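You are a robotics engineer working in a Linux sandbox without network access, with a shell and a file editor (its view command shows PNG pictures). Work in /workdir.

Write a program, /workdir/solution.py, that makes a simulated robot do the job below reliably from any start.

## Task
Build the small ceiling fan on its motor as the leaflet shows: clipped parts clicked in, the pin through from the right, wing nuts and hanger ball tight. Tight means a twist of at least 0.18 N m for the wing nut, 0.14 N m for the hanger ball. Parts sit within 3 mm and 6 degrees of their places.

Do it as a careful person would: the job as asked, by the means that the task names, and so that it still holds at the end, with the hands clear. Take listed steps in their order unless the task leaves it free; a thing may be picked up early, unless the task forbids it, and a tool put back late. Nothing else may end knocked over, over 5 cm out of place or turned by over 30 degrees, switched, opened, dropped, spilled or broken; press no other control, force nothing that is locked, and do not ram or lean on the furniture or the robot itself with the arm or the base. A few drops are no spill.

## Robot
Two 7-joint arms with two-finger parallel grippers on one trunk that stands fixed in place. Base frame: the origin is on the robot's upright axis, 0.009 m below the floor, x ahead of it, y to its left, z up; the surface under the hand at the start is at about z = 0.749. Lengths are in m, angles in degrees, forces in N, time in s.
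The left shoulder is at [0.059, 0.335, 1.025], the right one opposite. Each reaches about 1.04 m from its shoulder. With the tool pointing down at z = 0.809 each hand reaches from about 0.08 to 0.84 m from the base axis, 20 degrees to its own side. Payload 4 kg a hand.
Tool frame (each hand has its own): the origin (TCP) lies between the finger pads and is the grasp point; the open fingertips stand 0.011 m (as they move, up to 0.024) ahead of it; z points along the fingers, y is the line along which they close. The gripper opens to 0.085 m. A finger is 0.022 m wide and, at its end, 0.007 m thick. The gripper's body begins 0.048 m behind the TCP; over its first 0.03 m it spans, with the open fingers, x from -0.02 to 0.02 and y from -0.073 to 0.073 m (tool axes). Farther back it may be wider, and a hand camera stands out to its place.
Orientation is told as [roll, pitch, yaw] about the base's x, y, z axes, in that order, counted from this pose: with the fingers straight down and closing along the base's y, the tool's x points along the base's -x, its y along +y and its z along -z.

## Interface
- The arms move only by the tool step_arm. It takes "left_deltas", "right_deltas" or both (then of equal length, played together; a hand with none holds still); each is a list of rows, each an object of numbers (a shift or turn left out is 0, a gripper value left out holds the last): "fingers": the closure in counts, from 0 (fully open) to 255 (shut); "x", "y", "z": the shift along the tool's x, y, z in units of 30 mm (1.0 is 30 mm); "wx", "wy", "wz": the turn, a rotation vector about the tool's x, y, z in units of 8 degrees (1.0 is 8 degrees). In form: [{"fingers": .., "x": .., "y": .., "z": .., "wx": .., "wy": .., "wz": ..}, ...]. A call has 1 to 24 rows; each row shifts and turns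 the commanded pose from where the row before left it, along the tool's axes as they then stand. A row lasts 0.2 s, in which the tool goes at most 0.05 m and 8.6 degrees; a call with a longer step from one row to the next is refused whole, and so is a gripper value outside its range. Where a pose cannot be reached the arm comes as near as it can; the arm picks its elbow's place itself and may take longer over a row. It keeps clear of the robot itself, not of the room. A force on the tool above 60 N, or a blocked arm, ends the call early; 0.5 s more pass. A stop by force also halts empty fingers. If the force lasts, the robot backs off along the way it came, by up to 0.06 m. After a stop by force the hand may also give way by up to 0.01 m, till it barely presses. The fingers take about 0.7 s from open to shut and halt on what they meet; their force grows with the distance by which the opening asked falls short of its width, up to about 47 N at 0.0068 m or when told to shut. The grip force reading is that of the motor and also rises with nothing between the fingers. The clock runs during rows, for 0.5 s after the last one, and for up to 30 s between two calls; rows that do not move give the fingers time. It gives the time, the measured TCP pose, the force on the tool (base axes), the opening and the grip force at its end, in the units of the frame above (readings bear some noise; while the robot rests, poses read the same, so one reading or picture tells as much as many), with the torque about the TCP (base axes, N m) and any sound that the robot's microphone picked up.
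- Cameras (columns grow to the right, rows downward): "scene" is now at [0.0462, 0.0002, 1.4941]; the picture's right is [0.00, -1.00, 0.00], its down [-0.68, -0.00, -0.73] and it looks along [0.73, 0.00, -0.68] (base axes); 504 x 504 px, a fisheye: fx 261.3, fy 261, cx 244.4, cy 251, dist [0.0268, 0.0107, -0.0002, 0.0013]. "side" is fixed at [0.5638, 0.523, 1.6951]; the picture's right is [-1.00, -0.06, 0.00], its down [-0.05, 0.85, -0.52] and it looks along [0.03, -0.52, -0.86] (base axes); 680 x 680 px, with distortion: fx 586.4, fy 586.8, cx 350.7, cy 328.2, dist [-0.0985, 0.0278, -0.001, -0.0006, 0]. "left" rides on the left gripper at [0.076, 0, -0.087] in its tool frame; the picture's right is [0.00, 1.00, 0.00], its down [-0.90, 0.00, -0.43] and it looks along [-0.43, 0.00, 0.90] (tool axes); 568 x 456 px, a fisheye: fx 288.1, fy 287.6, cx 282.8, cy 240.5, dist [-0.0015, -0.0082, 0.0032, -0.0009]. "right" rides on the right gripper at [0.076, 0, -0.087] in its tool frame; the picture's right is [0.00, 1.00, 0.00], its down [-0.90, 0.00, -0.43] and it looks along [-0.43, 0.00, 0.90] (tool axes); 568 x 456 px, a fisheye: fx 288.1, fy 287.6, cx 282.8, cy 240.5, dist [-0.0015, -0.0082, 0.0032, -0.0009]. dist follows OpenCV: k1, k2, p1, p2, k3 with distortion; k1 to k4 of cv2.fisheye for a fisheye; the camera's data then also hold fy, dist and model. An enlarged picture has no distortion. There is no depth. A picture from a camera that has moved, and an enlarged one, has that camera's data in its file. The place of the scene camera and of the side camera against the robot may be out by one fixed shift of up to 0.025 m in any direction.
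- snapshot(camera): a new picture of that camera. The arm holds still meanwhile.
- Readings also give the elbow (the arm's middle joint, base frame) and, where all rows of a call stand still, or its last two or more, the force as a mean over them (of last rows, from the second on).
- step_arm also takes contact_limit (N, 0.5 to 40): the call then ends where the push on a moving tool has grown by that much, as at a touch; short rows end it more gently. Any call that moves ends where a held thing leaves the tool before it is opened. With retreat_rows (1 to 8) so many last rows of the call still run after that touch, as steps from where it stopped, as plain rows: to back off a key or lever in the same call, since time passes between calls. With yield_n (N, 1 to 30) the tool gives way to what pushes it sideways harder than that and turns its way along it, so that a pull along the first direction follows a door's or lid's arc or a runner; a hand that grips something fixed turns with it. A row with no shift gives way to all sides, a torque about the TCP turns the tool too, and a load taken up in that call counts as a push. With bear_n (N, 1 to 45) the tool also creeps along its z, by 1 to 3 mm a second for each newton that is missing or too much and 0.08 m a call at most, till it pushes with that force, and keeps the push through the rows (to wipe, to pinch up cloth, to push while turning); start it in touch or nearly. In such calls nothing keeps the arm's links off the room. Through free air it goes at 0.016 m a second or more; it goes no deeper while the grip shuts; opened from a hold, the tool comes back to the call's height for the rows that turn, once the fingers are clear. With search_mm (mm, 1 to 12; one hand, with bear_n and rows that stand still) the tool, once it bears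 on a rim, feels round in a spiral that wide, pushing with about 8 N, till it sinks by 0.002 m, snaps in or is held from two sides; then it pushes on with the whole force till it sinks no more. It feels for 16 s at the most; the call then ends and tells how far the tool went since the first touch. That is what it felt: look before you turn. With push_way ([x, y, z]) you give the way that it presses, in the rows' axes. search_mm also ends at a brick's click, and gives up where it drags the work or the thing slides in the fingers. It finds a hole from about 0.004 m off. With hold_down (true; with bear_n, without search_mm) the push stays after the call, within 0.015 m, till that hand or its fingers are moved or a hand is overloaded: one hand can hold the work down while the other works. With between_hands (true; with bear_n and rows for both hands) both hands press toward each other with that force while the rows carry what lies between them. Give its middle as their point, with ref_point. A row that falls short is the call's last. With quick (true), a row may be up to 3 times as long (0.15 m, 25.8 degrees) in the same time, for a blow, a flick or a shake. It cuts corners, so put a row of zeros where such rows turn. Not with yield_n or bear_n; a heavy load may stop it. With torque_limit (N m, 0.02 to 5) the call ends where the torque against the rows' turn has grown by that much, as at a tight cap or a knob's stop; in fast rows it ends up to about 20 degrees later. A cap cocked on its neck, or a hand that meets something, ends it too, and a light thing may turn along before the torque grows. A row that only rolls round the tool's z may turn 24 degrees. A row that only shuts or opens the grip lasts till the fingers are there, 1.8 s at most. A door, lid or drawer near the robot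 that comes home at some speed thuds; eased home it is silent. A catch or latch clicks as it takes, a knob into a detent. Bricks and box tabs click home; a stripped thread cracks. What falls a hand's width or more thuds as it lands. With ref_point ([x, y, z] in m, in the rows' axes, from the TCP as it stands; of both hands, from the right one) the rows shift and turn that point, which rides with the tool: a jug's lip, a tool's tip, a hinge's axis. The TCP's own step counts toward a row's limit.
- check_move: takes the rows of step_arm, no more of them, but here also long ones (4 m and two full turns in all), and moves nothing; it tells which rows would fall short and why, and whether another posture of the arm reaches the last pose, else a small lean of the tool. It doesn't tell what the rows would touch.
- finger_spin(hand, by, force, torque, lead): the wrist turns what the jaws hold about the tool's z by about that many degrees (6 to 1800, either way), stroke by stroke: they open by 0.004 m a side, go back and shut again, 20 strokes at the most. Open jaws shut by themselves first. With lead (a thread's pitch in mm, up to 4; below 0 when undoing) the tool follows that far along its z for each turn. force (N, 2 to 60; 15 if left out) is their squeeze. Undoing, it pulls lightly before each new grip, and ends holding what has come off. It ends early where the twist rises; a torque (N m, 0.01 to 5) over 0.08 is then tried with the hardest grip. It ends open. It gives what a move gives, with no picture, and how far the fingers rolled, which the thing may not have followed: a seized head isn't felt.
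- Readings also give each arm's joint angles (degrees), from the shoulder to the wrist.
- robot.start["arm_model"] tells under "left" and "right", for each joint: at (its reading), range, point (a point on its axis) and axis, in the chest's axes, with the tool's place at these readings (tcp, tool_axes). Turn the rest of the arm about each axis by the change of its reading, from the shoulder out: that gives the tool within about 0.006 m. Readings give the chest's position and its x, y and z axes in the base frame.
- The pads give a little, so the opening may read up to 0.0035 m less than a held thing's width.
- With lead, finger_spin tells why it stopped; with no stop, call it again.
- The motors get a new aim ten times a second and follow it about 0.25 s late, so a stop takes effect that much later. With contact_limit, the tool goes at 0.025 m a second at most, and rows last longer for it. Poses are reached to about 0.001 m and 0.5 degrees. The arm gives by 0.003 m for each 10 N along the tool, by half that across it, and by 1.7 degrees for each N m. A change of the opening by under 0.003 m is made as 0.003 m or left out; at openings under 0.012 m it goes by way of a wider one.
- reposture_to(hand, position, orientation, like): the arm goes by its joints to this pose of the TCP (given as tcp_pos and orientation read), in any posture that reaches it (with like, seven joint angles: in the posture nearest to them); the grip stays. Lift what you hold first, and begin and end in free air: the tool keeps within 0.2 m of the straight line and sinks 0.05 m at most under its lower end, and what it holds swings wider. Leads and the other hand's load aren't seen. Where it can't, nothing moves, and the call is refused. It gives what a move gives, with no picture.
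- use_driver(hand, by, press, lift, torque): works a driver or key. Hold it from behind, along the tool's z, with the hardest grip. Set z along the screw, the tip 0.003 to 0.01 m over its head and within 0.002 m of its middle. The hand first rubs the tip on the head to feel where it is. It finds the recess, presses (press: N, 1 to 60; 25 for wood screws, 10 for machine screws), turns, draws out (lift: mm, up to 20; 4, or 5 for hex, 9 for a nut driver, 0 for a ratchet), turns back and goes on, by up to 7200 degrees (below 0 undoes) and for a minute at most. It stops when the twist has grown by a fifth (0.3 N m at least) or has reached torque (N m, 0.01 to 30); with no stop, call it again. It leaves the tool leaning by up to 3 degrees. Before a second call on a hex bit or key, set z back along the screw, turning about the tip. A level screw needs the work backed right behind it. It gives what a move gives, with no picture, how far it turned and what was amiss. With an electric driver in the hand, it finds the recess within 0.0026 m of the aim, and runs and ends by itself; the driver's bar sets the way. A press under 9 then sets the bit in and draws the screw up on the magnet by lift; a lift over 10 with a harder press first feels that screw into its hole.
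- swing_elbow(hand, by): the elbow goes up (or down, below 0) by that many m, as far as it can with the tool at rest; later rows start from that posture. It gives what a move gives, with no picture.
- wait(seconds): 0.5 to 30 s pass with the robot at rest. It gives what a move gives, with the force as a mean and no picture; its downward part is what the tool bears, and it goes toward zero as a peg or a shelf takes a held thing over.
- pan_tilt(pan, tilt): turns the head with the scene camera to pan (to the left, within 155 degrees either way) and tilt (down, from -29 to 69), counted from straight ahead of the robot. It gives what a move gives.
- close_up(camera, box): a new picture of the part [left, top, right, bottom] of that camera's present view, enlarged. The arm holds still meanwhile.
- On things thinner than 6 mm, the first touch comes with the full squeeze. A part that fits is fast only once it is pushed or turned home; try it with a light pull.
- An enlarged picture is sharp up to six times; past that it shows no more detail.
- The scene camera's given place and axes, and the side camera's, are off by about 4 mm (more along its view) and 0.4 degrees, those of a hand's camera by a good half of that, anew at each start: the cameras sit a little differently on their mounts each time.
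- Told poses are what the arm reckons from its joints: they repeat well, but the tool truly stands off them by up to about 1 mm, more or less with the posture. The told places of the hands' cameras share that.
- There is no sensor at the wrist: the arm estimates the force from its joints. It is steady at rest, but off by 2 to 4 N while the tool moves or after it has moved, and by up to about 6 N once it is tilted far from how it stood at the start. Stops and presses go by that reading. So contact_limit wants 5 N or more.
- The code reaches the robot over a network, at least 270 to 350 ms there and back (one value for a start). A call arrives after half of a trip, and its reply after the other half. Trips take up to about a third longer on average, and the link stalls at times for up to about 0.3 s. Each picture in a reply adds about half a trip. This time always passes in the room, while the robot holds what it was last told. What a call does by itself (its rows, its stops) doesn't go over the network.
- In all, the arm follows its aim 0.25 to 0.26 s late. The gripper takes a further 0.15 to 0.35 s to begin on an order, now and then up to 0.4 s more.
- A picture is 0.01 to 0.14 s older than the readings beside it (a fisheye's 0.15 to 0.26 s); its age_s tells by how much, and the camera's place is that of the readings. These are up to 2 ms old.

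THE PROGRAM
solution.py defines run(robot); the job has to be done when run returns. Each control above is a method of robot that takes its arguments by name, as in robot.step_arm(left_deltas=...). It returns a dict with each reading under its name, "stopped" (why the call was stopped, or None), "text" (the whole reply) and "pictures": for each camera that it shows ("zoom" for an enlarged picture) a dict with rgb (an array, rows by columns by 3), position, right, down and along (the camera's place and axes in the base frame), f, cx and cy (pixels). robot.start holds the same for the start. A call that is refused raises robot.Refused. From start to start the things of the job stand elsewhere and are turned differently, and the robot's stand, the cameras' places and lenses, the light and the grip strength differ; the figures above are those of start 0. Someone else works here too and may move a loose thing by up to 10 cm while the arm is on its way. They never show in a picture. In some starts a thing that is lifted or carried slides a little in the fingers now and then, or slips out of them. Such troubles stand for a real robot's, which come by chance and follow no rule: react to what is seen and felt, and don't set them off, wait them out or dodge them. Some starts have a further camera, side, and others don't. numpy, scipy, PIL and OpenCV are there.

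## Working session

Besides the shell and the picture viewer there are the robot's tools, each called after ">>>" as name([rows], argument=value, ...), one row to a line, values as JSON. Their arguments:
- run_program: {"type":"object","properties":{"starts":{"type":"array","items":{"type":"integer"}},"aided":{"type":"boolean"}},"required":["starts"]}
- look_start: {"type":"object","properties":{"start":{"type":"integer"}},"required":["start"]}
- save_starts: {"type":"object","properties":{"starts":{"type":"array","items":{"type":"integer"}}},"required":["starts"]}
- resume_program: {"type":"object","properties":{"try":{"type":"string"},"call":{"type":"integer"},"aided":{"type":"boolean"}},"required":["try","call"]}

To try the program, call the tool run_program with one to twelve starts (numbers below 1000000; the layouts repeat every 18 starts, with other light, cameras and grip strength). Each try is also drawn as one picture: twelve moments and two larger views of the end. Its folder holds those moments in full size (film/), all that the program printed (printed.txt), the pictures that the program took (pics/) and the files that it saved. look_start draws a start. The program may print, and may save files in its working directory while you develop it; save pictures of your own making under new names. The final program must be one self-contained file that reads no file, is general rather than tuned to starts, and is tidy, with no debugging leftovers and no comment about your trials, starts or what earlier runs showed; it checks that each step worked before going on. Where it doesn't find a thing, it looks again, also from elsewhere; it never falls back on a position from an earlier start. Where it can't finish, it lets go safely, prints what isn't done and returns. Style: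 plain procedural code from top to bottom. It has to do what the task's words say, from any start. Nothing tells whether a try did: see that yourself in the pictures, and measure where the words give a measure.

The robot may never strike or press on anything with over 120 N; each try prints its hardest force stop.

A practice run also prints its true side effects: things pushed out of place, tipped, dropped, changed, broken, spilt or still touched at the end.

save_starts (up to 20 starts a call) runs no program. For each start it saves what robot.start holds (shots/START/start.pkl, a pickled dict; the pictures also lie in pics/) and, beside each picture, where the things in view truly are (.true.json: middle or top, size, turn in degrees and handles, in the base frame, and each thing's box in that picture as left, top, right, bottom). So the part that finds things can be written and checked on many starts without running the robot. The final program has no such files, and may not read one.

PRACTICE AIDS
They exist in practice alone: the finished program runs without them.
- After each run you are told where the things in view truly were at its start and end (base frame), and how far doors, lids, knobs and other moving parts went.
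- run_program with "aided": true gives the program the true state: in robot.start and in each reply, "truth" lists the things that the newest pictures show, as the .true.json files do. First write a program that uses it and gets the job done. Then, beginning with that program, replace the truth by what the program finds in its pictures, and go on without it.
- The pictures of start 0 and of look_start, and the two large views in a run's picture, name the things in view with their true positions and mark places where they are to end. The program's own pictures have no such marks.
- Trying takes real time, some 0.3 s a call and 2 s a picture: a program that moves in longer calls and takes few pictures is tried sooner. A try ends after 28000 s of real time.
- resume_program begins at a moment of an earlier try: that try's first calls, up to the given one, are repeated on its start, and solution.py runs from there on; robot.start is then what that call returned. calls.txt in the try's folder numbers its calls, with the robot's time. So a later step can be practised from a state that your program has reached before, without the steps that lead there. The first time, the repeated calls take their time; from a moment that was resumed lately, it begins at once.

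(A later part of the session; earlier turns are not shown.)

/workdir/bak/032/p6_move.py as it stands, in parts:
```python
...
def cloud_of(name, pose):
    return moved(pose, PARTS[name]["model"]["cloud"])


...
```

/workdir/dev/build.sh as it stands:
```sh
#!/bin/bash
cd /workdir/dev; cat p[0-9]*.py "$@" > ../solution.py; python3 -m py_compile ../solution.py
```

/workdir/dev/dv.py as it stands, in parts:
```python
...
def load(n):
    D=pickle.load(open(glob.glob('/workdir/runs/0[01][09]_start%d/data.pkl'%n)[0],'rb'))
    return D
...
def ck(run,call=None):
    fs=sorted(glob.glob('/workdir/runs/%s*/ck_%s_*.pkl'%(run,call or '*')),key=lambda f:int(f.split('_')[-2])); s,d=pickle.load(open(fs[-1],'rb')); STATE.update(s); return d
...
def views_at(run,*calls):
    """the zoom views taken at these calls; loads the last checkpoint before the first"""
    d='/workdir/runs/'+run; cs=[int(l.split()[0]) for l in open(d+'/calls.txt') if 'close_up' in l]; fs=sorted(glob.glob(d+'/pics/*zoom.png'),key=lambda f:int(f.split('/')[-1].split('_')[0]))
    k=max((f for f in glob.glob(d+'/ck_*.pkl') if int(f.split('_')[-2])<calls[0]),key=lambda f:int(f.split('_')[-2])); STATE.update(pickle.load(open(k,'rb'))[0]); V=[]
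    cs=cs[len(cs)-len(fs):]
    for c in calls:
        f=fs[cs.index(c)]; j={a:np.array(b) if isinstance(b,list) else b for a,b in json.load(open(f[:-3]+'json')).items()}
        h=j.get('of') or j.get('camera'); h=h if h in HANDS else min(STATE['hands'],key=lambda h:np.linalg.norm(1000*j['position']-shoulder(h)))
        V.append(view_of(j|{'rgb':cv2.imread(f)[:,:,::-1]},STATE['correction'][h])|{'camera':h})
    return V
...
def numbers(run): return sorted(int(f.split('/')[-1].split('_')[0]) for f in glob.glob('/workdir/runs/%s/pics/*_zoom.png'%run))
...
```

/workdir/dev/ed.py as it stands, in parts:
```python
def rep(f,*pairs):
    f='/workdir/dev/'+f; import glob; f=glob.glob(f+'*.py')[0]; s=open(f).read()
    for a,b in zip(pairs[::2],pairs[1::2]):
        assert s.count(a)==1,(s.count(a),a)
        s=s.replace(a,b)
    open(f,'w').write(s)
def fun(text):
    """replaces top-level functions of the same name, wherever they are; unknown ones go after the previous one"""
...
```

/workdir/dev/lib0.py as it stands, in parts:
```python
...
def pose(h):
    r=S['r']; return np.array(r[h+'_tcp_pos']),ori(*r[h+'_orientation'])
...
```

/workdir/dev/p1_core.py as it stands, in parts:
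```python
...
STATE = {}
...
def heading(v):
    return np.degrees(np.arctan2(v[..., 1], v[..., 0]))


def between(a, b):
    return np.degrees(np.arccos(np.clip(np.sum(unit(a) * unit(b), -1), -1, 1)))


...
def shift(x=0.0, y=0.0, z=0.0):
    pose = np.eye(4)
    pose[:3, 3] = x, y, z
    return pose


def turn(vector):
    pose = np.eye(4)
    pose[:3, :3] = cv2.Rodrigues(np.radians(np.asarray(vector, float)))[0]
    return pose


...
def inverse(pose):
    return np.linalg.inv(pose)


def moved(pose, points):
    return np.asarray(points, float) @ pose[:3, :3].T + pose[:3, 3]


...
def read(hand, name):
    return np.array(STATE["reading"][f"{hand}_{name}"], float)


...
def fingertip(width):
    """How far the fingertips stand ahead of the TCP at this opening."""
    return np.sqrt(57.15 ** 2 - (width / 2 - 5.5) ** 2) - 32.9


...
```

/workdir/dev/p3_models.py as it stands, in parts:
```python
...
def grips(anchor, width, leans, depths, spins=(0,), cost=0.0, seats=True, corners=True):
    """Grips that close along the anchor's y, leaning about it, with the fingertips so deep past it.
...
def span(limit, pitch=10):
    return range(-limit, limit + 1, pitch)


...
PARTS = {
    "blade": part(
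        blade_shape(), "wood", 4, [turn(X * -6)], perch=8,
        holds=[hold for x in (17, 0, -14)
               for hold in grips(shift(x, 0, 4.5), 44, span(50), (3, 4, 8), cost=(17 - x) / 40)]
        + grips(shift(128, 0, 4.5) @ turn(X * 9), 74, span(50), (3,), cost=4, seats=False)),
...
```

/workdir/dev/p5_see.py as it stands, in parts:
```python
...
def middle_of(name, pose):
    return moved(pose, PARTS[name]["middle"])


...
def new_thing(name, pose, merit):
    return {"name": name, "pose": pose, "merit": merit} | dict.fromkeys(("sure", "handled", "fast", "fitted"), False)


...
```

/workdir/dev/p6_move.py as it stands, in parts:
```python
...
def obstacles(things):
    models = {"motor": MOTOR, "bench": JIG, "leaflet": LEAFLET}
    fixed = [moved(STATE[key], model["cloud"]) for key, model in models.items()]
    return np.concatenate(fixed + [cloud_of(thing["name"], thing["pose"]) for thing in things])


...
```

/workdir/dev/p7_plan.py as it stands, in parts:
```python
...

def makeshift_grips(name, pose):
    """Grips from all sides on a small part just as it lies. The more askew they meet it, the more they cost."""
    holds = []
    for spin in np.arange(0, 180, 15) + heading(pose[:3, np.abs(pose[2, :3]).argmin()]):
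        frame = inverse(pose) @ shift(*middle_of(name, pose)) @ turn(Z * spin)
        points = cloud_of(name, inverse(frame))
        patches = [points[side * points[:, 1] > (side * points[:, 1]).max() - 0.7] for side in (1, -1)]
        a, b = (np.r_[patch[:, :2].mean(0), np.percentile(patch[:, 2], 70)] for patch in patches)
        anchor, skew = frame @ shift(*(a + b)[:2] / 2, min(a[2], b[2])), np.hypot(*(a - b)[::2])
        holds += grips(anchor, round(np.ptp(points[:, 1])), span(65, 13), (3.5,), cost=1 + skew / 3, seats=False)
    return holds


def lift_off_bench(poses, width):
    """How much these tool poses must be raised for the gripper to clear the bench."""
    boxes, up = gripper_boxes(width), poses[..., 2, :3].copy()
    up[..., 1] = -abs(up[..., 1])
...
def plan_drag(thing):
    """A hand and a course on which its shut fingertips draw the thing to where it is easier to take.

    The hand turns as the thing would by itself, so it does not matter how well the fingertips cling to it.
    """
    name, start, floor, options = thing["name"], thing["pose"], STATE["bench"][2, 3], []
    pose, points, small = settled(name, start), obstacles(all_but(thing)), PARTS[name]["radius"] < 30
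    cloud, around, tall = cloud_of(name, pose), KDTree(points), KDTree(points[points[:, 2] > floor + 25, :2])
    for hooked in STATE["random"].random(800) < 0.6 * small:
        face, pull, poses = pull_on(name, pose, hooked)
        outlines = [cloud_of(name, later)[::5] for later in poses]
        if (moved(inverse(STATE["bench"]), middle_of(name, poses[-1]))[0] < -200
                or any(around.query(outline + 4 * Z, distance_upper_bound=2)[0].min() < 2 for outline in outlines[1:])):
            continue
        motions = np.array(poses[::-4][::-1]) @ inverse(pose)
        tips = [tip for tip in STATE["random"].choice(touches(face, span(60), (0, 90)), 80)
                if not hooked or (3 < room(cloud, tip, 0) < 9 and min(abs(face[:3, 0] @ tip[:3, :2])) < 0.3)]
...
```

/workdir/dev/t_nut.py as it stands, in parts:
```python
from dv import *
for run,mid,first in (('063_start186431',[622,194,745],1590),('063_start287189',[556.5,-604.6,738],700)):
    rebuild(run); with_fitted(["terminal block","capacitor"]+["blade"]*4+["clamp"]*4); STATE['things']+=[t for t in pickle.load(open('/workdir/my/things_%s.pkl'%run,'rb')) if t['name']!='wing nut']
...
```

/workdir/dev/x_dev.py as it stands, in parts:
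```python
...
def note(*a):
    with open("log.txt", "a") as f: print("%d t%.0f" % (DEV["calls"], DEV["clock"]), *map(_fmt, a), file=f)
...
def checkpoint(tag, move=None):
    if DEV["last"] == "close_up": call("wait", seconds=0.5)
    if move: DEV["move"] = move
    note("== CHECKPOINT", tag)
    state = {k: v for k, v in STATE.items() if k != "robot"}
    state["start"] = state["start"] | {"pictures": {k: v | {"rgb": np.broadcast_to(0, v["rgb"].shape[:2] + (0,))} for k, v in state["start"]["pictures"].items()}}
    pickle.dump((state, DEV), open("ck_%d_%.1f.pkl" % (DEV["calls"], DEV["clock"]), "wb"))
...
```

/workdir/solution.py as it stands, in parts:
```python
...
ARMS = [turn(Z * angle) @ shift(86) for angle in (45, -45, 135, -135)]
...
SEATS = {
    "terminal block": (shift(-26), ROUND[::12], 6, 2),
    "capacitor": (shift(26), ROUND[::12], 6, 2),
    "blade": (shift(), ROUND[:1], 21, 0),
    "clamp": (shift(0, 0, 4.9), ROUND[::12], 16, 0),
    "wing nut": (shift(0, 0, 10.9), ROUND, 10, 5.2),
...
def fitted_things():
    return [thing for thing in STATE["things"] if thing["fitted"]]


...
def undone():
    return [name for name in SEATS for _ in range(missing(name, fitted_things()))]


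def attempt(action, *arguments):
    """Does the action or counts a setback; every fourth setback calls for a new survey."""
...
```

```bash
cd /workdir/dev; cat > t_drag2.py <<'EOF'
from dv import *
exec(open('/workdir/dev/n2.py').read())
ck('064_start186431',1127); nuts=[t for t in STATE['things'] if t['name']=='wing nut']; STATE['things']=[t for t in STATE['things'] if t['name']!='wing nut']; STATE['tried']=[]; STATE['failures']=0
K=KDTree(obstacles(STATE['things'])); kind=PARTS['wing nut']; A=[]
for seed,f in ((0,'/tmp/a.txt'),(1,'/tmp/b.txt')):
    r=np.random.default_rng(seed); P=[t['pose'] for t in nuts] if seed==0 else []
    while len(P)<45:
        p=STATE['bench']@turn(Z*r.uniform(0,360))@shift(r.uniform(70,150))@turn(Z*r.uniform(0,360))@kind['rests'][r.integers(3)]
        if K.query(cloud_of('wing nut',p))[0].min()>1.7: P.append(p)
    A+=[p for p,l in zip(P,open(f)) if l.split()[0]=='inf']
pickle.dump(A,open('/workdir/my/hard_nuts.pkl','wb'))
EOF
python3 t_drag2.py; cat > t_drag2.py <<'EOF'
from dv import *
import dv
ck('064_start186431',1127); STATE['things']=[t for t in STATE['things'] if t['name']!='wing nut']; STATE['tried']=[]; STATE['failures']=0
out=[]; dv.note=lambda *a: out.append(a) if a[0]=='drag options' else None
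for p in pickle.load(open('/workdir/my/hard_nuts.pkl','rb'))[int(sys.argv[1])::2]:
    t=new_thing('wing nut',p,1); t0=time.time(); out.clear()
    try: h,c,e=plan_drag(t); s='%s pull %s tipz %.0f'%(out[0][1:],moved(inverse(STATE['bench']),middle_of('wing nut',e)).round(),moved(inverse(STATE['bench']),moved(c[3],Z*fingertip(0)))[2])
    except Failed: s='none'
    print(moved(inverse(STATE['bench']),middle_of('wing nut',p)).round(),'tilt %.0f'%between(p[:3,2],Z),s,'%.0fs'%(time.time()-t0),flush=True)
EOF
export OMP_NUM_THREADS=1 OPENBLAS_NUM_THREADS=1; (timeout 560 python3 t_drag2.py 0 > /tmp/c.txt 2>&1 & timeout 560 python3 t_drag2.py 1 > /tmp/d.txt 2>&1; wait); cat /tmp/c.txt /tmp/d.txt; sed -n '/^def room/,/^def swing_over/p' p6_move.py
```

```text
[ 29. -75.   9.] tilt 2 (17, [-6, -5, -5, -4, -4, -3, -2, 3]) pull [  12. -147.    9.] tipz 23 104s
[-80. -54.   9.] tilt 0 (1, [10]) pull [-88.  -9.   9.] tipz 23 120s
[-82. -45.   7.] tilt 90 (9, [-1, 3, 3, 5, 8, 8, 9, 14]) pull [-139.  -12.    7.] tipz 18 157s
[ 79. -22.   7.] tilt 90 none 29s
[35. 63.  4.] tilt 87 none 8s
[90. 35.  7.] tilt 90 (1, [12]) pull [117.  27.   7.] tipz 14 45s
[ 93. -35.   9.] tilt 0 none 32s
[89. 40.  7.] tilt 90 none 36s
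[126.  79.   6.] tilt 117 none 25s
[99. 48.  7.] tilt 90 none 27s
[119. -66.   9.] tilt 0 none 26s
[109. -62.   6.] tilt 117 none 26s
[91. -1.  9.] tilt 0 (24, [-5, -5, -5, -5, -5, -4, 1, 2]) pull [143.   2.   9.] tipz 15 42s
[ 79. -24.   9.] tilt 0 none 31s
[98. 65.  6.] tilt 117 none 29s
def room(points, pose, width, most=10.0):
    """How near the gripper comes to any of the points, up to the given distance."""
    local, boxes = moved(inverse(pose), points), gripper_boxes(width)
    local[:, 1] = abs(local[:, 1])
    lows, highs = boxes[:, 0::2], boxes[:, 1::2]
    local = local[np.all((local > lows.min(0) - most) & (local < highs.max(0) + most), 1)][:, None]
    return np.sqrt(np.sum((local - np.clip(local, lows, highs)) ** 2, 2).min(initial=most ** 2))


def swing_over(hand, goal, width):
```

```bash
cd /workdir; ./P <<'EOF'
from dv import *
import os,re
for d in sorted(glob.glob('/workdir/runs/0[234]*')):
    if not os.path.exists(d+'/log.txt') or d.split('/')[-1][:3] in ('034','035','036'): continue
    L=open(d+'/log.txt').read().splitlines(); cks=sorted((int(f.split('_')[-2]),f) for f in glob.glob(d+'/ck_*.pkl'))
    for l in L:
        m=re.search(r'FAILED.*the (.*) has slipped out',l)
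        if not m: continue
        n=int(l.split()[0]); name=m.group(1)
        try:
            before=[pickle.load(open(f,'rb')) for c,f in cks if c<n][-1]; mv=before[0]['load']; B=inverse(before[0]['bench'])
            old=[middle_of(name,t['pose']) for t in before[0]['things'] if t['name']==name and t is not mv['thing']]
            after=pickle.load(open([f for c,f in cks if c>n+45][0],'rb'))[0]
            new=[middle_of(name,t['pose']) for t in after['things'] if t['name']==name and all(np.linalg.norm(middle_of(name,t['pose'])-o)>12 for o in old)]
            print(d.split('/')[-1],name,'from',moved(B,middle_of(name,mv['thing']['pose']))[:2].round(),'to',moved(B,middle_of(name,mv['place']))[:2].round(),'landed',[moved(B,x).round().tolist() for x in new])
        except Exception as e: print(d,name,'?',type(e))
EOF
```

```text
026_start0 capacitor from [-33. 163.] to [26.  0.] landed [[236.0, -219.0, 8.0]]
026_start0 blade from [204. 335.] to [ 24. 514.] landed [[24.0, 516.0, 4.0]]
026_start0 clamp from [ 124. -358.] to [61. 61.] landed [[146.0, 25.0, 2.0]]
026_start0 wing nut from [  35. -389.] to [  93. -520.] landed [[15.0, -498.0, 6.0]]
026_start1 terminal block from [  46. -283.] to [-26.   0.] landed [[168.0, -187.0, 17.0]]
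/workdir/runs/026_start1 blade ? <class 'TypeError'>
026_start1 yoke cover from [1. 1.] to [ 0. -0.] landed [[194.0, 572.0, 27.0]]
026_start10 wing nut from [ 109. -488.] to [-61.  61.] landed [[53.0, -181.0, 6.0]]
026_start11 wing nut from [  96. -163.] to [-154. -441.] landed [[-120.0, -348.0, 7.0]]
026_start11 wing nut from [  96. -163.] to [-154. -441.] landed [[-120.0, -348.0, 7.0]]
026_start11 blade from [-127.  188.] to [ 110. -110.] landed [[-93.0, 160.0, 6.0]]
026_start4 wing nut from [  36. -471.] to [-61.  61.] landed [[10.0, -340.0, 6.0]]
/workdir/runs/026_start5 blade ? <class 'TypeError'>
026_start5 clamp from [ 121. -406.] to [-61.  61.] landed [[71.0, -185.0, 5.0]]
/workdir/runs/032_start13 blade ? <class 'TypeError'>
032_start13 clamp from [ 121. -408.] to [61. 61.] landed [[116.0, -146.0, 58.0]]
032_start16 clamp from [ 120. -354.] to [-61. -61.] landed [[25.0, -119.0, 3.0]]
032_start16 hanger ball from [ -33. -459.] to [0. 0.] landed []
037_start20 wing nut from [ 179. -475.] to [  64. -514.] landed [[175.0, -534.0, 6.0]]
037_start21 wing nut from [ 183. -442.] to [ 61. -61.] landed [[213.0, -219.0, 6.0]]
037_start24 blade from [-80. 503.] to [ 110. -110.] landed [[-55.0, 512.0, 5.0]]
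/workdir/runs/037_start26 blade ? <class 'TypeError'>
040_start89021 wing nut from [  46. -296.] to [-61.  61.] landed [[39.0, -276.0, 9.0]]
040_start89021 downrod from [ -35. -245.] to [-0.  0.] landed [[47.0, -109.0, 11.0]]
```

```bash
cd /workdir; ./P <<'EOF'
from ed import *
fun('''def makeshift_grips(name, pose):
    """Grips from all sides on a small part just as it lies, or on an end of it; the more askew, the dearer."""
    holds = []
    for spin in np.arange(0, 180, 15) + heading(pose[:3, np.abs(pose[2, :3]).argmin()]):
        frame = inverse(pose) @ shift(*middle_of(name, pose)) @ turn(Z * spin)
        cloud = cloud_of(name, inverse(frame))
        for end, leans in ((0, span(65, 13)), (1, (39, 52, 65)), (-1, (-39, -52, -65))):
            utmost = np.max(end * cloud[:, 0])
            points = cloud[end * cloud[:, 0] > utmost - 8]
            patches = [points[side * points[:, 1] > (side * points[:, 1]).max() - 0.7] for side in (1, -1)]
            a, b = (np.r_[patch[:, :2].mean(0), np.percentile(patch[:, 2], 70)] for patch in patches)
            anchor, cost = frame @ shift(*(a + b)[:2] / 2, min(a[2], b[2])), 1 + np.hypot(*(a - b)[::2]) / 3
            if end * (a + b)[0] / 2 > utmost - 6:
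                holds += grips(anchor, round(np.ptp(points[:, 1])), leans, (3.5,), (0,), cost + 4 * abs(end), False)
    return holds
''')
rep('p7','''    for hooked in STATE["random"].random(800) < 0.6 * small:''','''    for hooked in STATE["random"].random(800) < (1 if name == "wing nut" else 0.6 * small):''')
EOF
grep -n close_up runs/063_start186431/calls.txt | awk '{print $1,$2}' | sed 's/:.* / /' > /tmp/c1; ./P <<'EOF'
from dv import *
for run,n in (('063_start186431',1594),('063_start287189',707)):
    N=numbers(run); cs=[l.split() for l in open('/workdir/runs/%s/calls.txt'%run) if 'close_up' in l]; c=int(cs[N.index(n)][0]); print(run,len(N),len(cs)); print(''.join(open('/workdir/runs/%s/calls.txt'%run).readlines()[c-7:c]))
EOF
```

```text
063_start186431 550 550
1514 2875.7 s step_arm
1515 2877.4 s step_arm
1516 2879.4 s step_arm
1517 2883.7 s step_arm
1518 2884.9 s step_arm
1519 2886.3 s wait
1520 2886.8 s close_up

063_start287189 751 751
647 1124.1 s step_arm
648 1126.1 s step_arm
649 1130.3 s step_arm
650 1132.7 s step_arm
651 1133.8 s step_arm
652 1135.2 s wait
653 1135.5 s close_up
```

```bash
cd /workdir
cat > dev/e12.py <<'EOF'

def run(robot):
    clock, t0 = robot.start["clock"], time.time()
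    case = min((("a", 2886.3), ("b", 1135.2), ("c", 2252.8)), key=lambda c: abs(c[1] - clock))[0]
    state, dev = pickle.load(open(glob.glob('/workdir/runs/064_start287189/ck_1324_*' if case == "b" else '/workdir/runs/064_start186431/ck_1127_*')[0], 'rb'))
    STATE.update(state, robot=robot, reading=robot.start, failures=1, tried=[], load=None)
    try:
        if case != "c":
            STATE.update(things=fitted_things(), surveyed=False)
        else:
            wedged = min(STATE["things"], key=lambda t: np.linalg.norm(middle_of(t["name"], t["pose"]) - moved(STATE["bench"], [35, 63, 6]))); wedged["fitted"] = True
        if case == "a":
            for arm in ARMS[1:]: STATE["things"].append(dict(name="wing nut", pose=STATE["motor"] @ arm @ SEATS["wing nut"][0], merit=1, sure=True, handled=True, fast=True, fitted=True))
        if case == "b":
            attempt(advance, "wing nut")
            for t in STATE["things"]:
                if t["name"] == "wing nut" and np.linalg.norm(t["pose"][:3, 3] - [556, -605, 738]) < 30: t["handled"] = True
        goal = {"a": 0, "b": 3, "c": 1}[case]
        while STATE["failures"] < 10 and undone().count("wing nut") > goal and time.time() - t0 < 1200:
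            attempt(advance, undone()[0]); checkpoint("step")
    except BaseException:
        note(traceback.format_exc())
    print(' \n' * 1200)
EOF
cd dev && ./build.sh x_dev.py e12.py; cd ..; python3 -c "import ast;ast.parse(open('solution.py').read())"
```

```text
(no output)
```

>>> resume_program(try="063_start287189", call=652, aided=true)

```text
start 287189: the program ran to its end; ended at 1634 s after 246 calls; force stops 0; side effects: none; picture: runs/065_start287189/film.png
truly, at the start (base frame, m): small blade middle [0.522, 0.276, 0.751], turned 84.0 degrees; blade clamp middle [0.728, -0.327, 0.75], turned -9.0 degrees; small blade middle [0.611, 0.265, 0.751], turned 84.0 degrees; blade clamp middle [0.724, -0.381, 0.75], turned -6.0 degrees; small blade middle [0.767, 0.144, 0.747], turned -2.0 degrees; blade clamp middle [0.718, -0.437, 0.75], turned -6.0 degrees; small blade middle [0.879, 0.238, 0.737], turned -8.0 degrees; blade clamp middle [0.712, -0.493, 0.75], turned -6.0 degrees; short downrod middle [0.576, -0.313, 0.801], turned -96.0 degrees; clevis pin middle [0.557, -0.357, 0.745], turned 135.0 degrees; yoke cover middle [0.436, -0.323, 0.761], turned 134.0 degrees; ceiling canopy middle [0.512, -0.6, 0.75], turned 161.0 degrees; wing nut middle [0.669, -0.261, 0.739], turned -174.0 degrees; wing nut middle [0.664, -0.378, 0.739], turned -43.0 degrees; wing nut middle [0.65, -0.328, 0.739], turned -40.0 degrees; wing nut middle [0.594, -0.459, 0.739], turned 50.0 degrees
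truly, at the end (base frame, m): small blade middle [0.733, -0.196, 0.788], turned -53.0 degrees; blade clamp middle [0.691, -0.141, 0.794], turned 127.0 degrees; small blade middle [0.76, 0.022, 0.788], turned 38.0 degrees; blade clamp middle [0.57, -0.127, 0.794], turned 39.0 degrees; small blade middle [0.543, 0.048, 0.788], turned 128.0 degrees; blade clamp middle [0.585, -0.006, 0.794], turned 128.0 degrees; small blade middle [0.517, -0.169, 0.788], turned -141.0 degrees; blade clamp middle [0.707, -0.021, 0.794], turned 38.0 degrees; short downrod middle [0.576, -0.313, 0.801], turned -96.0 degrees; clevis pin middle [0.557, -0.357, 0.745], turned 135.0 degrees; yoke cover middle [0.436, -0.323, 0.761], turned 134.0 degrees; ceiling canopy middle [0.46, -0.575, 0.75], turned 126.0 degrees; wing nut middle [0.691, -0.142, 0.806], turned -69.0 degrees; wing nut middle [0.664, -0.378, 0.739], turned -43.0 degrees; wing nut middle [0.65, -0.328, 0.739], turned -40.0 degrees; wing nut middle [0.594, -0.459, 0.739], turned 50.0 degrees
```

```bash
cd /workdir; X=' load \|shut\|let go\|rolled\| feel \|confirm' W=170 ./Q 065 287189
```

```text
64 stock 0 0 () MISSING (nut)
64 stock 0 1 ((nut 0.36 [-25. -545. 7.])) MISSING ()
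72 TUMBLED 0.19 0.34 (16.17 177.42)
72 inspect nut False -0.18 0.34 [9.2 6.99 -2.65] low -0.85 tilt 119.89
80 inspect canopy False 1.02 0.53 [0.24 -0.07 0.12] low 0.33 tilt 0.12
85 pick canopy right lean 11.00 support 0.44 shift [-0.26 0.4 -0.08]
113 inspect nut False 0.63 0.50 [0.29 -0.61 -1.01] low -0.02 tilt 116.89
119 pick nut right lean 3.00 support 0.45 shift [-0.43 0.4 0. ]
148 check clamp ((0.93 0.98) (0.91 0.95))
156 pick nut right lean 67.00 support 0.60 shift [0.3 0.3 0.02]
231 STOPPED step_arm row 1 (right hand): the held thing left the tool
233 STOPPED step_arm row 1 (right hand): the held thing left the tool
245 inspect nut True 0.44 0.44 [-0.54 0.22 0.65] low 64.45 tilt 0.83
246 FITTED nut [0.41 -0.29 0.65] 0.83 failures 1
```

>>> resume_program(try="063_start186431", call=1519, aided=true)

```text
start 186431: the program ran to its end; ended at 3814 s after 420 calls; force stops 0; side effects: none; picture: runs/066_start186431/film.png
truly, at the start (base frame, m): small blade middle [0.514, 0.287, 0.753], turned 89.0 degrees; blade clamp middle [0.78, -0.291, 0.752], turned -1.0 degrees; small blade middle [0.604, 0.286, 0.753], turned 89.0 degrees; blade clamp middle [0.779, -0.352, 0.752], turned 5.0 degrees; small blade middle [0.694, 0.285, 0.753], turned 89.0 degrees; blade clamp middle [0.777, -0.4, 0.752], turned -7.0 degrees; small blade middle [0.822, 0.228, 0.746], turned 112.0 degrees; blade clamp middle [0.778, -0.459, 0.752], turned -1.0 degrees; short downrod middle [0.625, -0.293, 0.803], turned -91.0 degrees; clevis pin middle [0.648, -0.345, 0.744], turned 146.0 degrees; yoke cover middle [0.496, -0.229, 0.763], turned 3.0 degrees; ceiling canopy middle [0.532, -0.361, 0.752], turned 16.0 degrees; wing nut middle [0.71,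 -0.304, 0.741], turned 167.0 degrees; wing nut middle [0.706, -0.389, 0.741], turned 136.0 degrees; wing nut middle [0.652, -0.484, 0.741], turned -134.0 degrees; wing nut middle [0.887, -0.367, 0.741], turned 31.0 degrees
truly, at the end (base frame, m): small blade middle [0.551, -0.155, 0.79], turned -137.0 degrees; blade clamp middle [0.602, -0.108, 0.796], turned 43.0 degrees; small blade middle [0.777, 0.056, 0.79], turned 42.0 degrees; blade clamp middle [0.723, -0.111, 0.796], turned -47.0 degrees; small blade middle [0.77, -0.162, 0.79], turned -47.0 degrees; blade clamp middle [0.605, 0.013, 0.796], turned -48.0 degrees; small blade middle [0.559, 0.065, 0.79], turned 132.0 degrees; blade clamp middle [0.726, 0.01, 0.796], turned 42.0 degrees; short downrod middle [0.625, -0.293, 0.803], turned -91.0 degrees; clevis pin middle [0.648, -0.345, 0.744], turned 146.0 degrees; yoke cover middle [0.486, -0.063, 0.763], turned 105.0 degrees; ceiling canopy middle [0.532, -0.361, 0.752], turned 16.0 degrees; wing nut middle [0.601, -0.108, 0.808], turned 90.0 degrees; wing nut middle [0.723, -0.111, 0.808], turned 6.0 degrees; wing nut middle [0.726, 0.01, 0.808], turned -126.0 degrees; wing nut middle [0.604, 0.013, 0.808], turned 168.0 degrees
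e fingers did not get hold of the wing nut.
Setback: the fingers did not get hold of the wing nut.
```

```bash
cd /workdir; X=' load \|let go\|rolled\|confirm' W=170 ./Q 066 186431; ps aux --sort=-%cpu | head -4 | cut -c1-150
```

```text
64 stock 0 0 ((nut 0.68 [-48. 243. 6.])) MISSING ()
74 TUMBLED 0.16 0.40 (21.58 122.97)
74 inspect nut False 0.26 0.40 [3.78 -0.15 0.26] low -1.09 tilt 154.86
75 drag options 1 (43)
82 DRAG 0.2 [20.17 16.71 0. ] 0 None [624.9 189.5 762.8] [-1.7 -0.2 -2.6] [-0.18 -0.25 0.07] w0.0
83 FAILED advance (nut) the nut had to be drawn out first
92 TUMBLED 0.11 0.34 (4.98 173.91)
92 inspect nut False -0.03 0.34 [-8.88 -4.89 -2.97] low 0.70 tilt 121.89
98 pick nut left lean 1.89 support 0.22 shift [0.3 -0. -0.01]
103 shut [0.15 -0.31 1.33] [1.3 0.7 0.5] 31.30 31 46.5
126 inspect nut False 0.68 0.39 [0.34 -2.07 -0.02] low -0.93 tilt 91.05
135 check clamp ((0.84 0.86) (0.84 0.86))
140 pick nut left lean 40.00 support 0.47 shift [-0.11 0.48 -0.08]
145 shut [-0.19 -0.53 0.56] [0.4 1.4 -5. ] 30.80 31 46.7
163 err!!! left nut [-0.8 8.18 3.5 ] tilt 0/52
173 TUMBLED 0.23 0.44 (1.28 176.88)
173 inspect nut True 0.22 0.44 [0.3 -7.72 -3.55] low 63.43 tilt 52.25
182 check clamp ((0.74 0.84) (0.84 0.88))
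190 pick nut right lean 32.25 support 0.60 shift [-1.64 1.03 0.09]
190 err!!! pick nut [-2.06 1.5 0.04] tilt 52/52
195 shut [-0.43 0.31 0.37] [-1.5 0.3 4. ] 13.60 31 47.1
197 FAILED advance (nut) the fingers did not get hold of the nut
207 TUMBLED 0.12 0.33 (5.16 97.29)
207 inspect nut False -0.02 0.33 [-0.64 -0.02 6.12] low 65.31 tilt 48.73
216 check clamp ((0.77 0.95) (0.89 0.92))
221 pick nut right lean 28.73 support 0.46 shift [0.13 0.73 -0.01]
227 shut [0.51 0. 0.81] [-1.9 0.5 4.6] 13.60 31 46.8
229 FAILED advance (nut) the fingers did not get hold of the nut
296 stock 0 0 () MISSING (nut)
296 stock 0 1 ((nut 0.80 [61. 57. 63.])) MISSING ()
304 TUMBLED 0.28 0.35 (12.56 30.27)
304 inspect nut False 0.17 0.35 [0.03 -1.99 10.96] low 65.89 tilt 41.07
313 check clamp ((0.76 0.93) (0.67 0.94))
318 pick nut right lean 42.85 support 0.40 shift [-0.7 0.37 0.03]
318 err!!! pick nut [-2.38 1.58 0.74] tilt 41/51
324 shut [0.65 -0.75 0.67] [-0.5 0.4 2.4] 31.30 31 46.7
339 err!!! left nut [-1.59 0.44 2.46] tilt 0/0
407 STOPPED step_arm row 1 (right hand): the held thing left the tool
419 inspect nut True 0.48 0.48 [-0.48 -0.07 0.26] low 63.98 tilt 1.61
420 FITTED nut [0.4 0.06 0.27] 1.61 failures 4
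USER       PID %CPU %MEM    VSZ   RSS TTY      STAT START   TIME COMMAND
root         1  0.5  0.3  67292 14392 ?        S<Ll Jan03   9:07 /process_api --firecracker-init --addr 0.0.0.0:2024 --max-ws-buffer-size 32768 --bloc
root     15501  0.2  0.0      0     0 ?        I    02:09   0:08 [kdamond.0]
```

```bash
cd /workdir; W=150 ./L 066 186431 140 165; W=150 ./L 066 186431 324 345 | grep -v stroke; ./K 066 186431 5 300 014 015 016 0173 0190 0221
```

```text
140 t3194 pick wing nut left lean 40.00 support 0.47 shift [-0.11 0.48 -0.08]
140 t3194 err pick wing nut [-0.82 0.18 0.09] tilt 91/90
144 t3200 feel None [-0.19 -0.63 -0.14] [0.4 1.3 -5.4]
145 t3202 shut [-0.19 -0.53 0.56] [0.4 1.4 -5. ] 30.80 31 46.7
148 t3204 load wing nut 0.35 0.31 [-0.29 0.25 -1. ] [0.41 0.19 -0.37] w 30.80 5
148 t3204 rolled True 0.47 [-0.28 0.06 -1.02] [-13.58 -1.04 10.5 ]
148 t3204 err load wing nut [-1.18 0.32 0.29] tilt 91/90
149 t3206 == CHECKPOINT picked wing nut
154 t3217 load wing nut 0.47 0.58 [-0.17 -0.07 -0.03] [0.09 0.7 0.21] w 30.80 0
154 t3217 err load wing nut [0.2 0.01 0.55] tilt 1/1
154 t3217 motor 0.49 [1.18 0.97 -0.24]
158 t3223 feel None [0.41 0.17 2.1 ] [-0.7 2.3 -1.4]
159 t3224 feel None [0.1 -0.1 2.1] [-1.6 3. 0.8]
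163 t3229 let go wing nut 0.10 (1.84 0.53) 7.38
163 t3229 err!!! left wing nut [-0.8 8.18 3.5 ] tilt 0/52
324 t3601 shut [0.65 -0.75 0.67] [-0.5 0.4 2.4] 31.30 31 46.7
327 t3604 load wing nut 0.35 0.42 [-0.03 0.26 0.24] [0.65 -0.06 -0.85] w 31.30 0
327 t3604 err!!! load wing nut [-2.5 1.3 1.04] tilt 41/47
328 t3606 == CHECKPOINT picked wing nut
332 t3612 load wing nut 0.42 0.41 [-0.07 0.19 -0.04] [-0.17 -0.88 -0.16] w 31.30 0
332 t3612 err load wing nut [-1.62 0.97 1.43] tilt 1/6
332 t3612 motor 0.34 [-0.25 0.12 0.01]
334 t3615 feel None [0.6 0.13 1.19] [-0.9 -1.9 4.3]
335 t3616 feel None [-0.1 -0.1 1.19] [0.4 -1.5 4.6]
339 t3621 let go wing nut 0.48 (0.39 1.43) 6.34
339 t3621 err!!! left wing nut [-1.59 0.44 2.46] tilt 0/0
345 t3632 feel None [-0.53 -0.02 -0.79] [0.4 -0.2 2.8]
```

View /workdir/my/a.png

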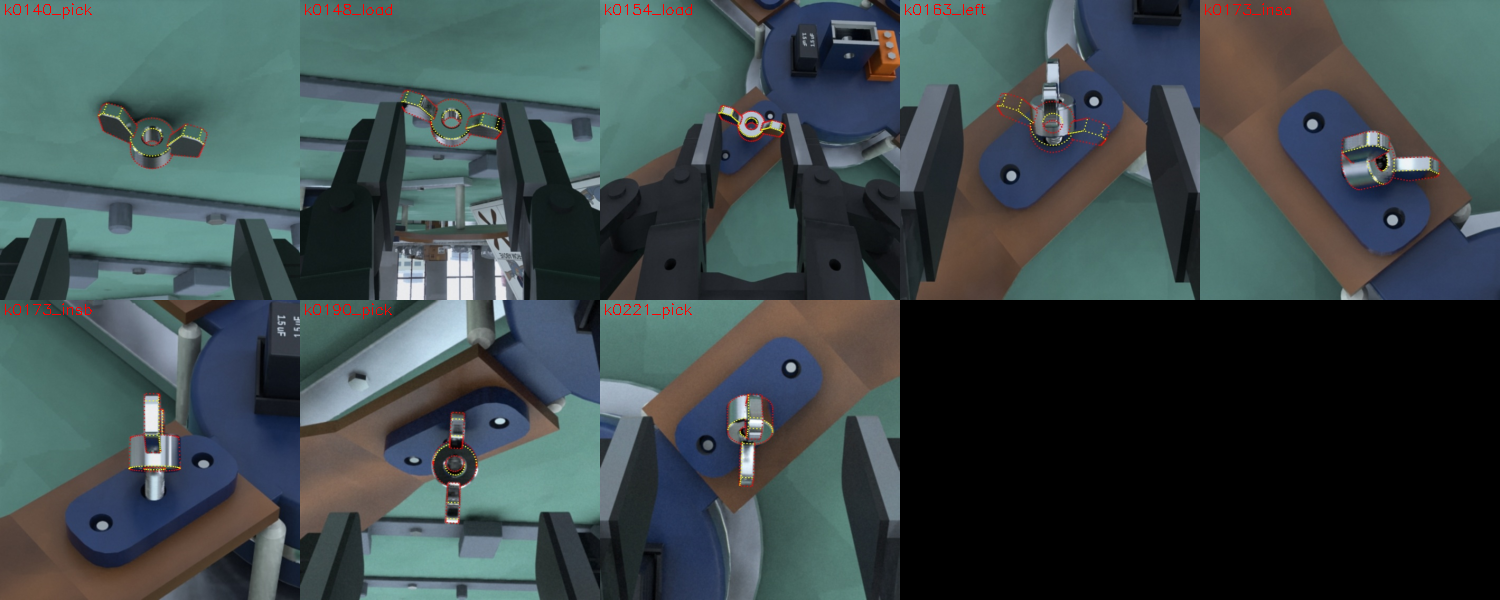

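```bash
cd /workdir; ./P <<'EOF'
import glob,re,numpy as np
R=[]
for f in sorted(glob.glob('/workdir/runs/0[346]*/log.txt')):
    L=open(f).read().splitlines()
    for i,l in enumerate(L):
        m=re.search(r'let go wing nut (\S+) \((\S+) (\S+)\) (\S+)',l)
        if m and any(' motor ' in x for x in L[max(i-40,0):i][::-1][:[' pick ' in x for x in L[max(i-40,0):i][::-1]+[' pick ']].index(True)]):
            fl=[x for x in L[i-6:i] if ' feel ' in x][-1]; z=float(re.findall(r'\[([^\]]*)\]',fl)[-2].split()[2]); t=re.search(r'tilt \d+/(\d+)',L[i+1])
            R.append((z,int(t.group(1)) if t else -1,float(m.group(4)),'TOUCH' if 'stopped' in fl else ''))
R.sort(); z=np.array([r[0] for r in R]); print(len(R),np.percentile(z,[5,25,50,75,90,95]).round(2)); print(R[-22:]); print([r for r in R if r[1]>3])
EOF
```

```text
165 [-0.78 -0.45 -0.16  0.44  0.83  1.14]
[(0.76, 0, 5.94, ''), (0.77, 90, inf, ''), (0.78, 0, 5.44, ''), (0.79, 0, 5.85, ''), (0.79, 0, 6.09, ''), (0.86, 90, inf, ''), (0.87, 0, 5.08, ''), (0.95, 0, 6.08, ''), (0.95, 0, 6.24, ''), (0.96, 0, 6.1, ''), (1.05, 0, 4.98, ''), (1.09, 0, 6.33, ''), (1.12, 0, 6.52, ''), (1.14, 0, 6.16, ''), (1.18, 0, 6.19, ''), (1.19, 0, 6.34, ''), (1.67, 0, 6.99, ''), (1.92, 0, 6.96, ''), (2.1, 52, 7.38, ''), (2.96, 0, 7.9, ''), (14.18, 0, inf, 'TOUCH'), (14.29, 0, inf, 'TOUCH')]
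[(0.04, 90, inf, ''), (0.14, 90, inf, ''), (0.26, 90, inf, ''), (0.26, 90, inf, ''), (0.36, 90, inf, ''), (0.46, 90, inf, ''), (0.67, 90, inf, ''), (0.67, 90, inf, ''), (0.71, 117, inf, ''), (0.77, 90, inf, ''), (0.86, 90, inf, ''), (2.1, 52, 7.38, '')]
```

```bash
cd /workdir; grep -n "def settled" -A28 dev/p6_move.py; grep -n "def mount" -A95 dev/p8_act.py
```

```text
222:def settled(name, pose):
223-    """The pose, laid exactly into the rest that it is close to.
224-
225-    A lying nut is levelled at its lower wing. The downrod stands only in slots, which run along the bench's x.
226-    """
227-    kind, middle, floor, dip = PARTS[name], middle_of(name, pose), STATE["bench"][2, 3], 0
228-    if name == "pin":
229-        back = Z if abs(pose[2, 0]) < 0.9 else -STATE["bench"][:3, 0]
230-        pose = pose @ turn(X * -heading(back @ pose[:3, [2, 1]]))
231-    if name == "downrod" and pose[2, 2] > 0.97:
232-        pose = pose @ turn(Z * (heading(STATE["bench"][:3, 0]) - heading(pose[:3, 0])))
233-    if name in ON_ROD and abs(pose[2, 2]) < 0.9:
234-        pose = pose @ turn(Z * heading(-pose[2]))
235-    if name == "wing nut" and abs(pose[2, 2]) < 0.7:
236-        pose, dip = pose @ turn(Z * heading(-pose[2])), min(18 * abs(pose[2, 1]), 4.8)
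237-    for rest in kind["rests"] if name not in ("blade", "downrod") else ():
238-        up = pose[:3, :3] @ rest[2, :3]
239-        for perch in (0, kind["perch"]):
240-            rise = floor + perch + middle_of(name, rest)[2] - middle[2]
241-            if between(up, Z) < {"pin": 3, "wing nut": 13}.get(name, 8) and -4 < -rise < 2:
242-                return shift(0, 0, rise - dip * (abs(rest[2, 2]) < 0.1)) @ about(middle, swing(up, Z)) @ pose
243-    return afloat(name, shift(0, 0, -dip) @ pose)
244-
245-
246-def afloat(name, pose):
247-    """The pose, raised where the part would reach into the bench."""
248-    return shift(0, 0, max(STATE["bench"][2, 3] - cloud_of(name, pose)[:, 2].min(), 0)) @ pose
249-
250-
200:def mount(move):
201-    """Puts the held part on its seat. Where it catches, it is tried a little to each side, then measured anew."""
202-    name, hand, STATE["heard"] = move["thing"]["name"], move["hand"], ""
203-    way, (lead, short) = way_out(name), SEATS[name][2:]
204-    for again in (False, True, True):
205-        if again:
206-            examine(move)
207-        seat, clear = line_up(move)
208-        if not clear and not again:
209-            continue
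210-        goal, left = shift(*way * short) @ seat @ move["pose"], lead - short - 2
211-        across = unit(np.cross(goal[:3, 1], way))
212-        for peck in np.array(PECKS) @ [across, np.cross(way, across)]:
213-            reach(hand, shift(*way * (left + 4) + peck + move["sway"]) @ goal)
214-            left = ease_in(hand, shift(*peck) @ goal, way)
215-            if left < 3:
216-                return let_go(move, *move["put"])
217-            note("CAUGHT", name, peck, left)
218-            back_off(hand, way, 7)
219-        back_off(hand, way, lead - left + 6)
220-    raise Failed(f"the {name} does not go on")
221-
222-
223-def lean_on(hand, way, force, rest):
224-    """Builds up a push against the given direction, free of side load, till a snap or the force; then eases off."""
225-    sunk = np.zeros(3)
226-    for _ in range(14):
227-        felt = read(hand, "contact_force") - rest
228-        if "snap" in STATE["heard"] or felt @ way > force - 2:
229-            break
230-        nudge = (felt - way * min(force, felt @ way + 9)) / 1.8
231-        reply = follow(hand, [shift(*nudge) @ tool(hand)])
232-        show(hand, reply, "press")
233-        if reply["stopped"]:
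234-            return
235-        sunk += nudge
236-    follow(hand, line(tool(hand), shift(*-sunk) @ tool(hand), 10))
237-
238-
239-def push_home(thing, face, leans, force):
240-    """Presses on a face of the part with the shut fingertips."""
241-    (seat, distance), way = nearest_seat(thing), way_out(thing["name"])
242-    poses = touches(seat @ face, leans)
243-    hand, (pose,) = easiest(poses[:, None], between(poses[:, :3, 2], -Z) ** 0.5 / 2, 0, all_but(thing))
244-    before = shift(*way * (distance + 7)) @ pose
245-    park(other(hand))
246-    travel(hand, shift(0, 0, 30) @ before, width=0)
247-    reach(hand, before, 0.5)
248-    rest = read(hand, "contact_force")
249-    feel_toward(hand, pose, 6)
250-    lean_on(hand, way, force, rest)
251-    sweep(hand, [before, shift(0, 0, 25) @ before], 15)
252-
253-
254-def click_in(thing):
255-    """Presses a block that stands right way up in its clip till the click is heard."""
256-    if "snap" not in STATE["heard"]:
257-        find_top(thing)
258-        if thing["pose"][2, 2] < 0:
259-            raise Failed(f"the {thing['name']} is upside down")
260-        push_home(thing, shift(*2 * PARTS[thing["name"]]["middle"]), span(20, 4), 48)
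261-    if "snap" not in STATE["heard"]:
262-        raise Failed(f"the {thing['name']} has not clicked")
263-
264-
265-def push_through(thing):
266-    """Pushes the pin in by its head, harder after each setback."""
267-    leans = [side * lean for side in (1, -1) for lean in range(45, 80, 5)]
268-    push_home(thing, shift(-14) @ turn(Y * -90), leans, min(12 + 8 * STATE["failures"], 36))
269-
270-
271-def resisted(reply):
272-    return "torque" in (reply["stopped"] or "")
273-
274-
275-def stays_put(hand):
276-    """Eases the fork and turns it on again slowly; tells whether the nut resists."""
277-    step(hand, [{"wz": -2.5}])
278-    reply = step(hand, [{"wz": 0.5}] * 18, torque_limit=TIGHT)
279-    show(hand, reply, "confirm")
280-    return resisted(reply)
281-
282-
283-def screw_nut(thing):
284-    """Drives the wing nut down with the fingers as a loose fork, half a turn at a time, till it is tight."""
285-    (seat, distance), jaw, stroke = nearest_seat(thing), 12.5, 204
286-    forks = np.array([shift(*thing["pose"][:3, 3] + 10 * Z) @ turn(moved(turn(Z * bearing), Y * -lean)) @ spin @ DOWN
287-                      @ shift(0, 0, -fingertip(jaw))
288-                      for lean in range(0, 18, 2) for bearing in span(90, 15) for spin in ROUND])
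289-    rolls = np.array([turn(Z * roll) for roll in range(0, stroke + 50, 25)])
290-    hand, (fork, *_) = easiest(shift(0, 0, 11) @ forks[:, None] @ rolls, between(forks[:, :3, 2], -Z) / 8, jaw,
291-                               all_but(thing))
292-    done = (heading(fork[:3, 0]) - heading(thing["pose"][:3, 1])) % 180
293-    park(other(hand))
294-    travel(hand, shift(0, 0, 20) @ fork @ turn(Z * done), width=jaw)
295-    for count in range(24):
```

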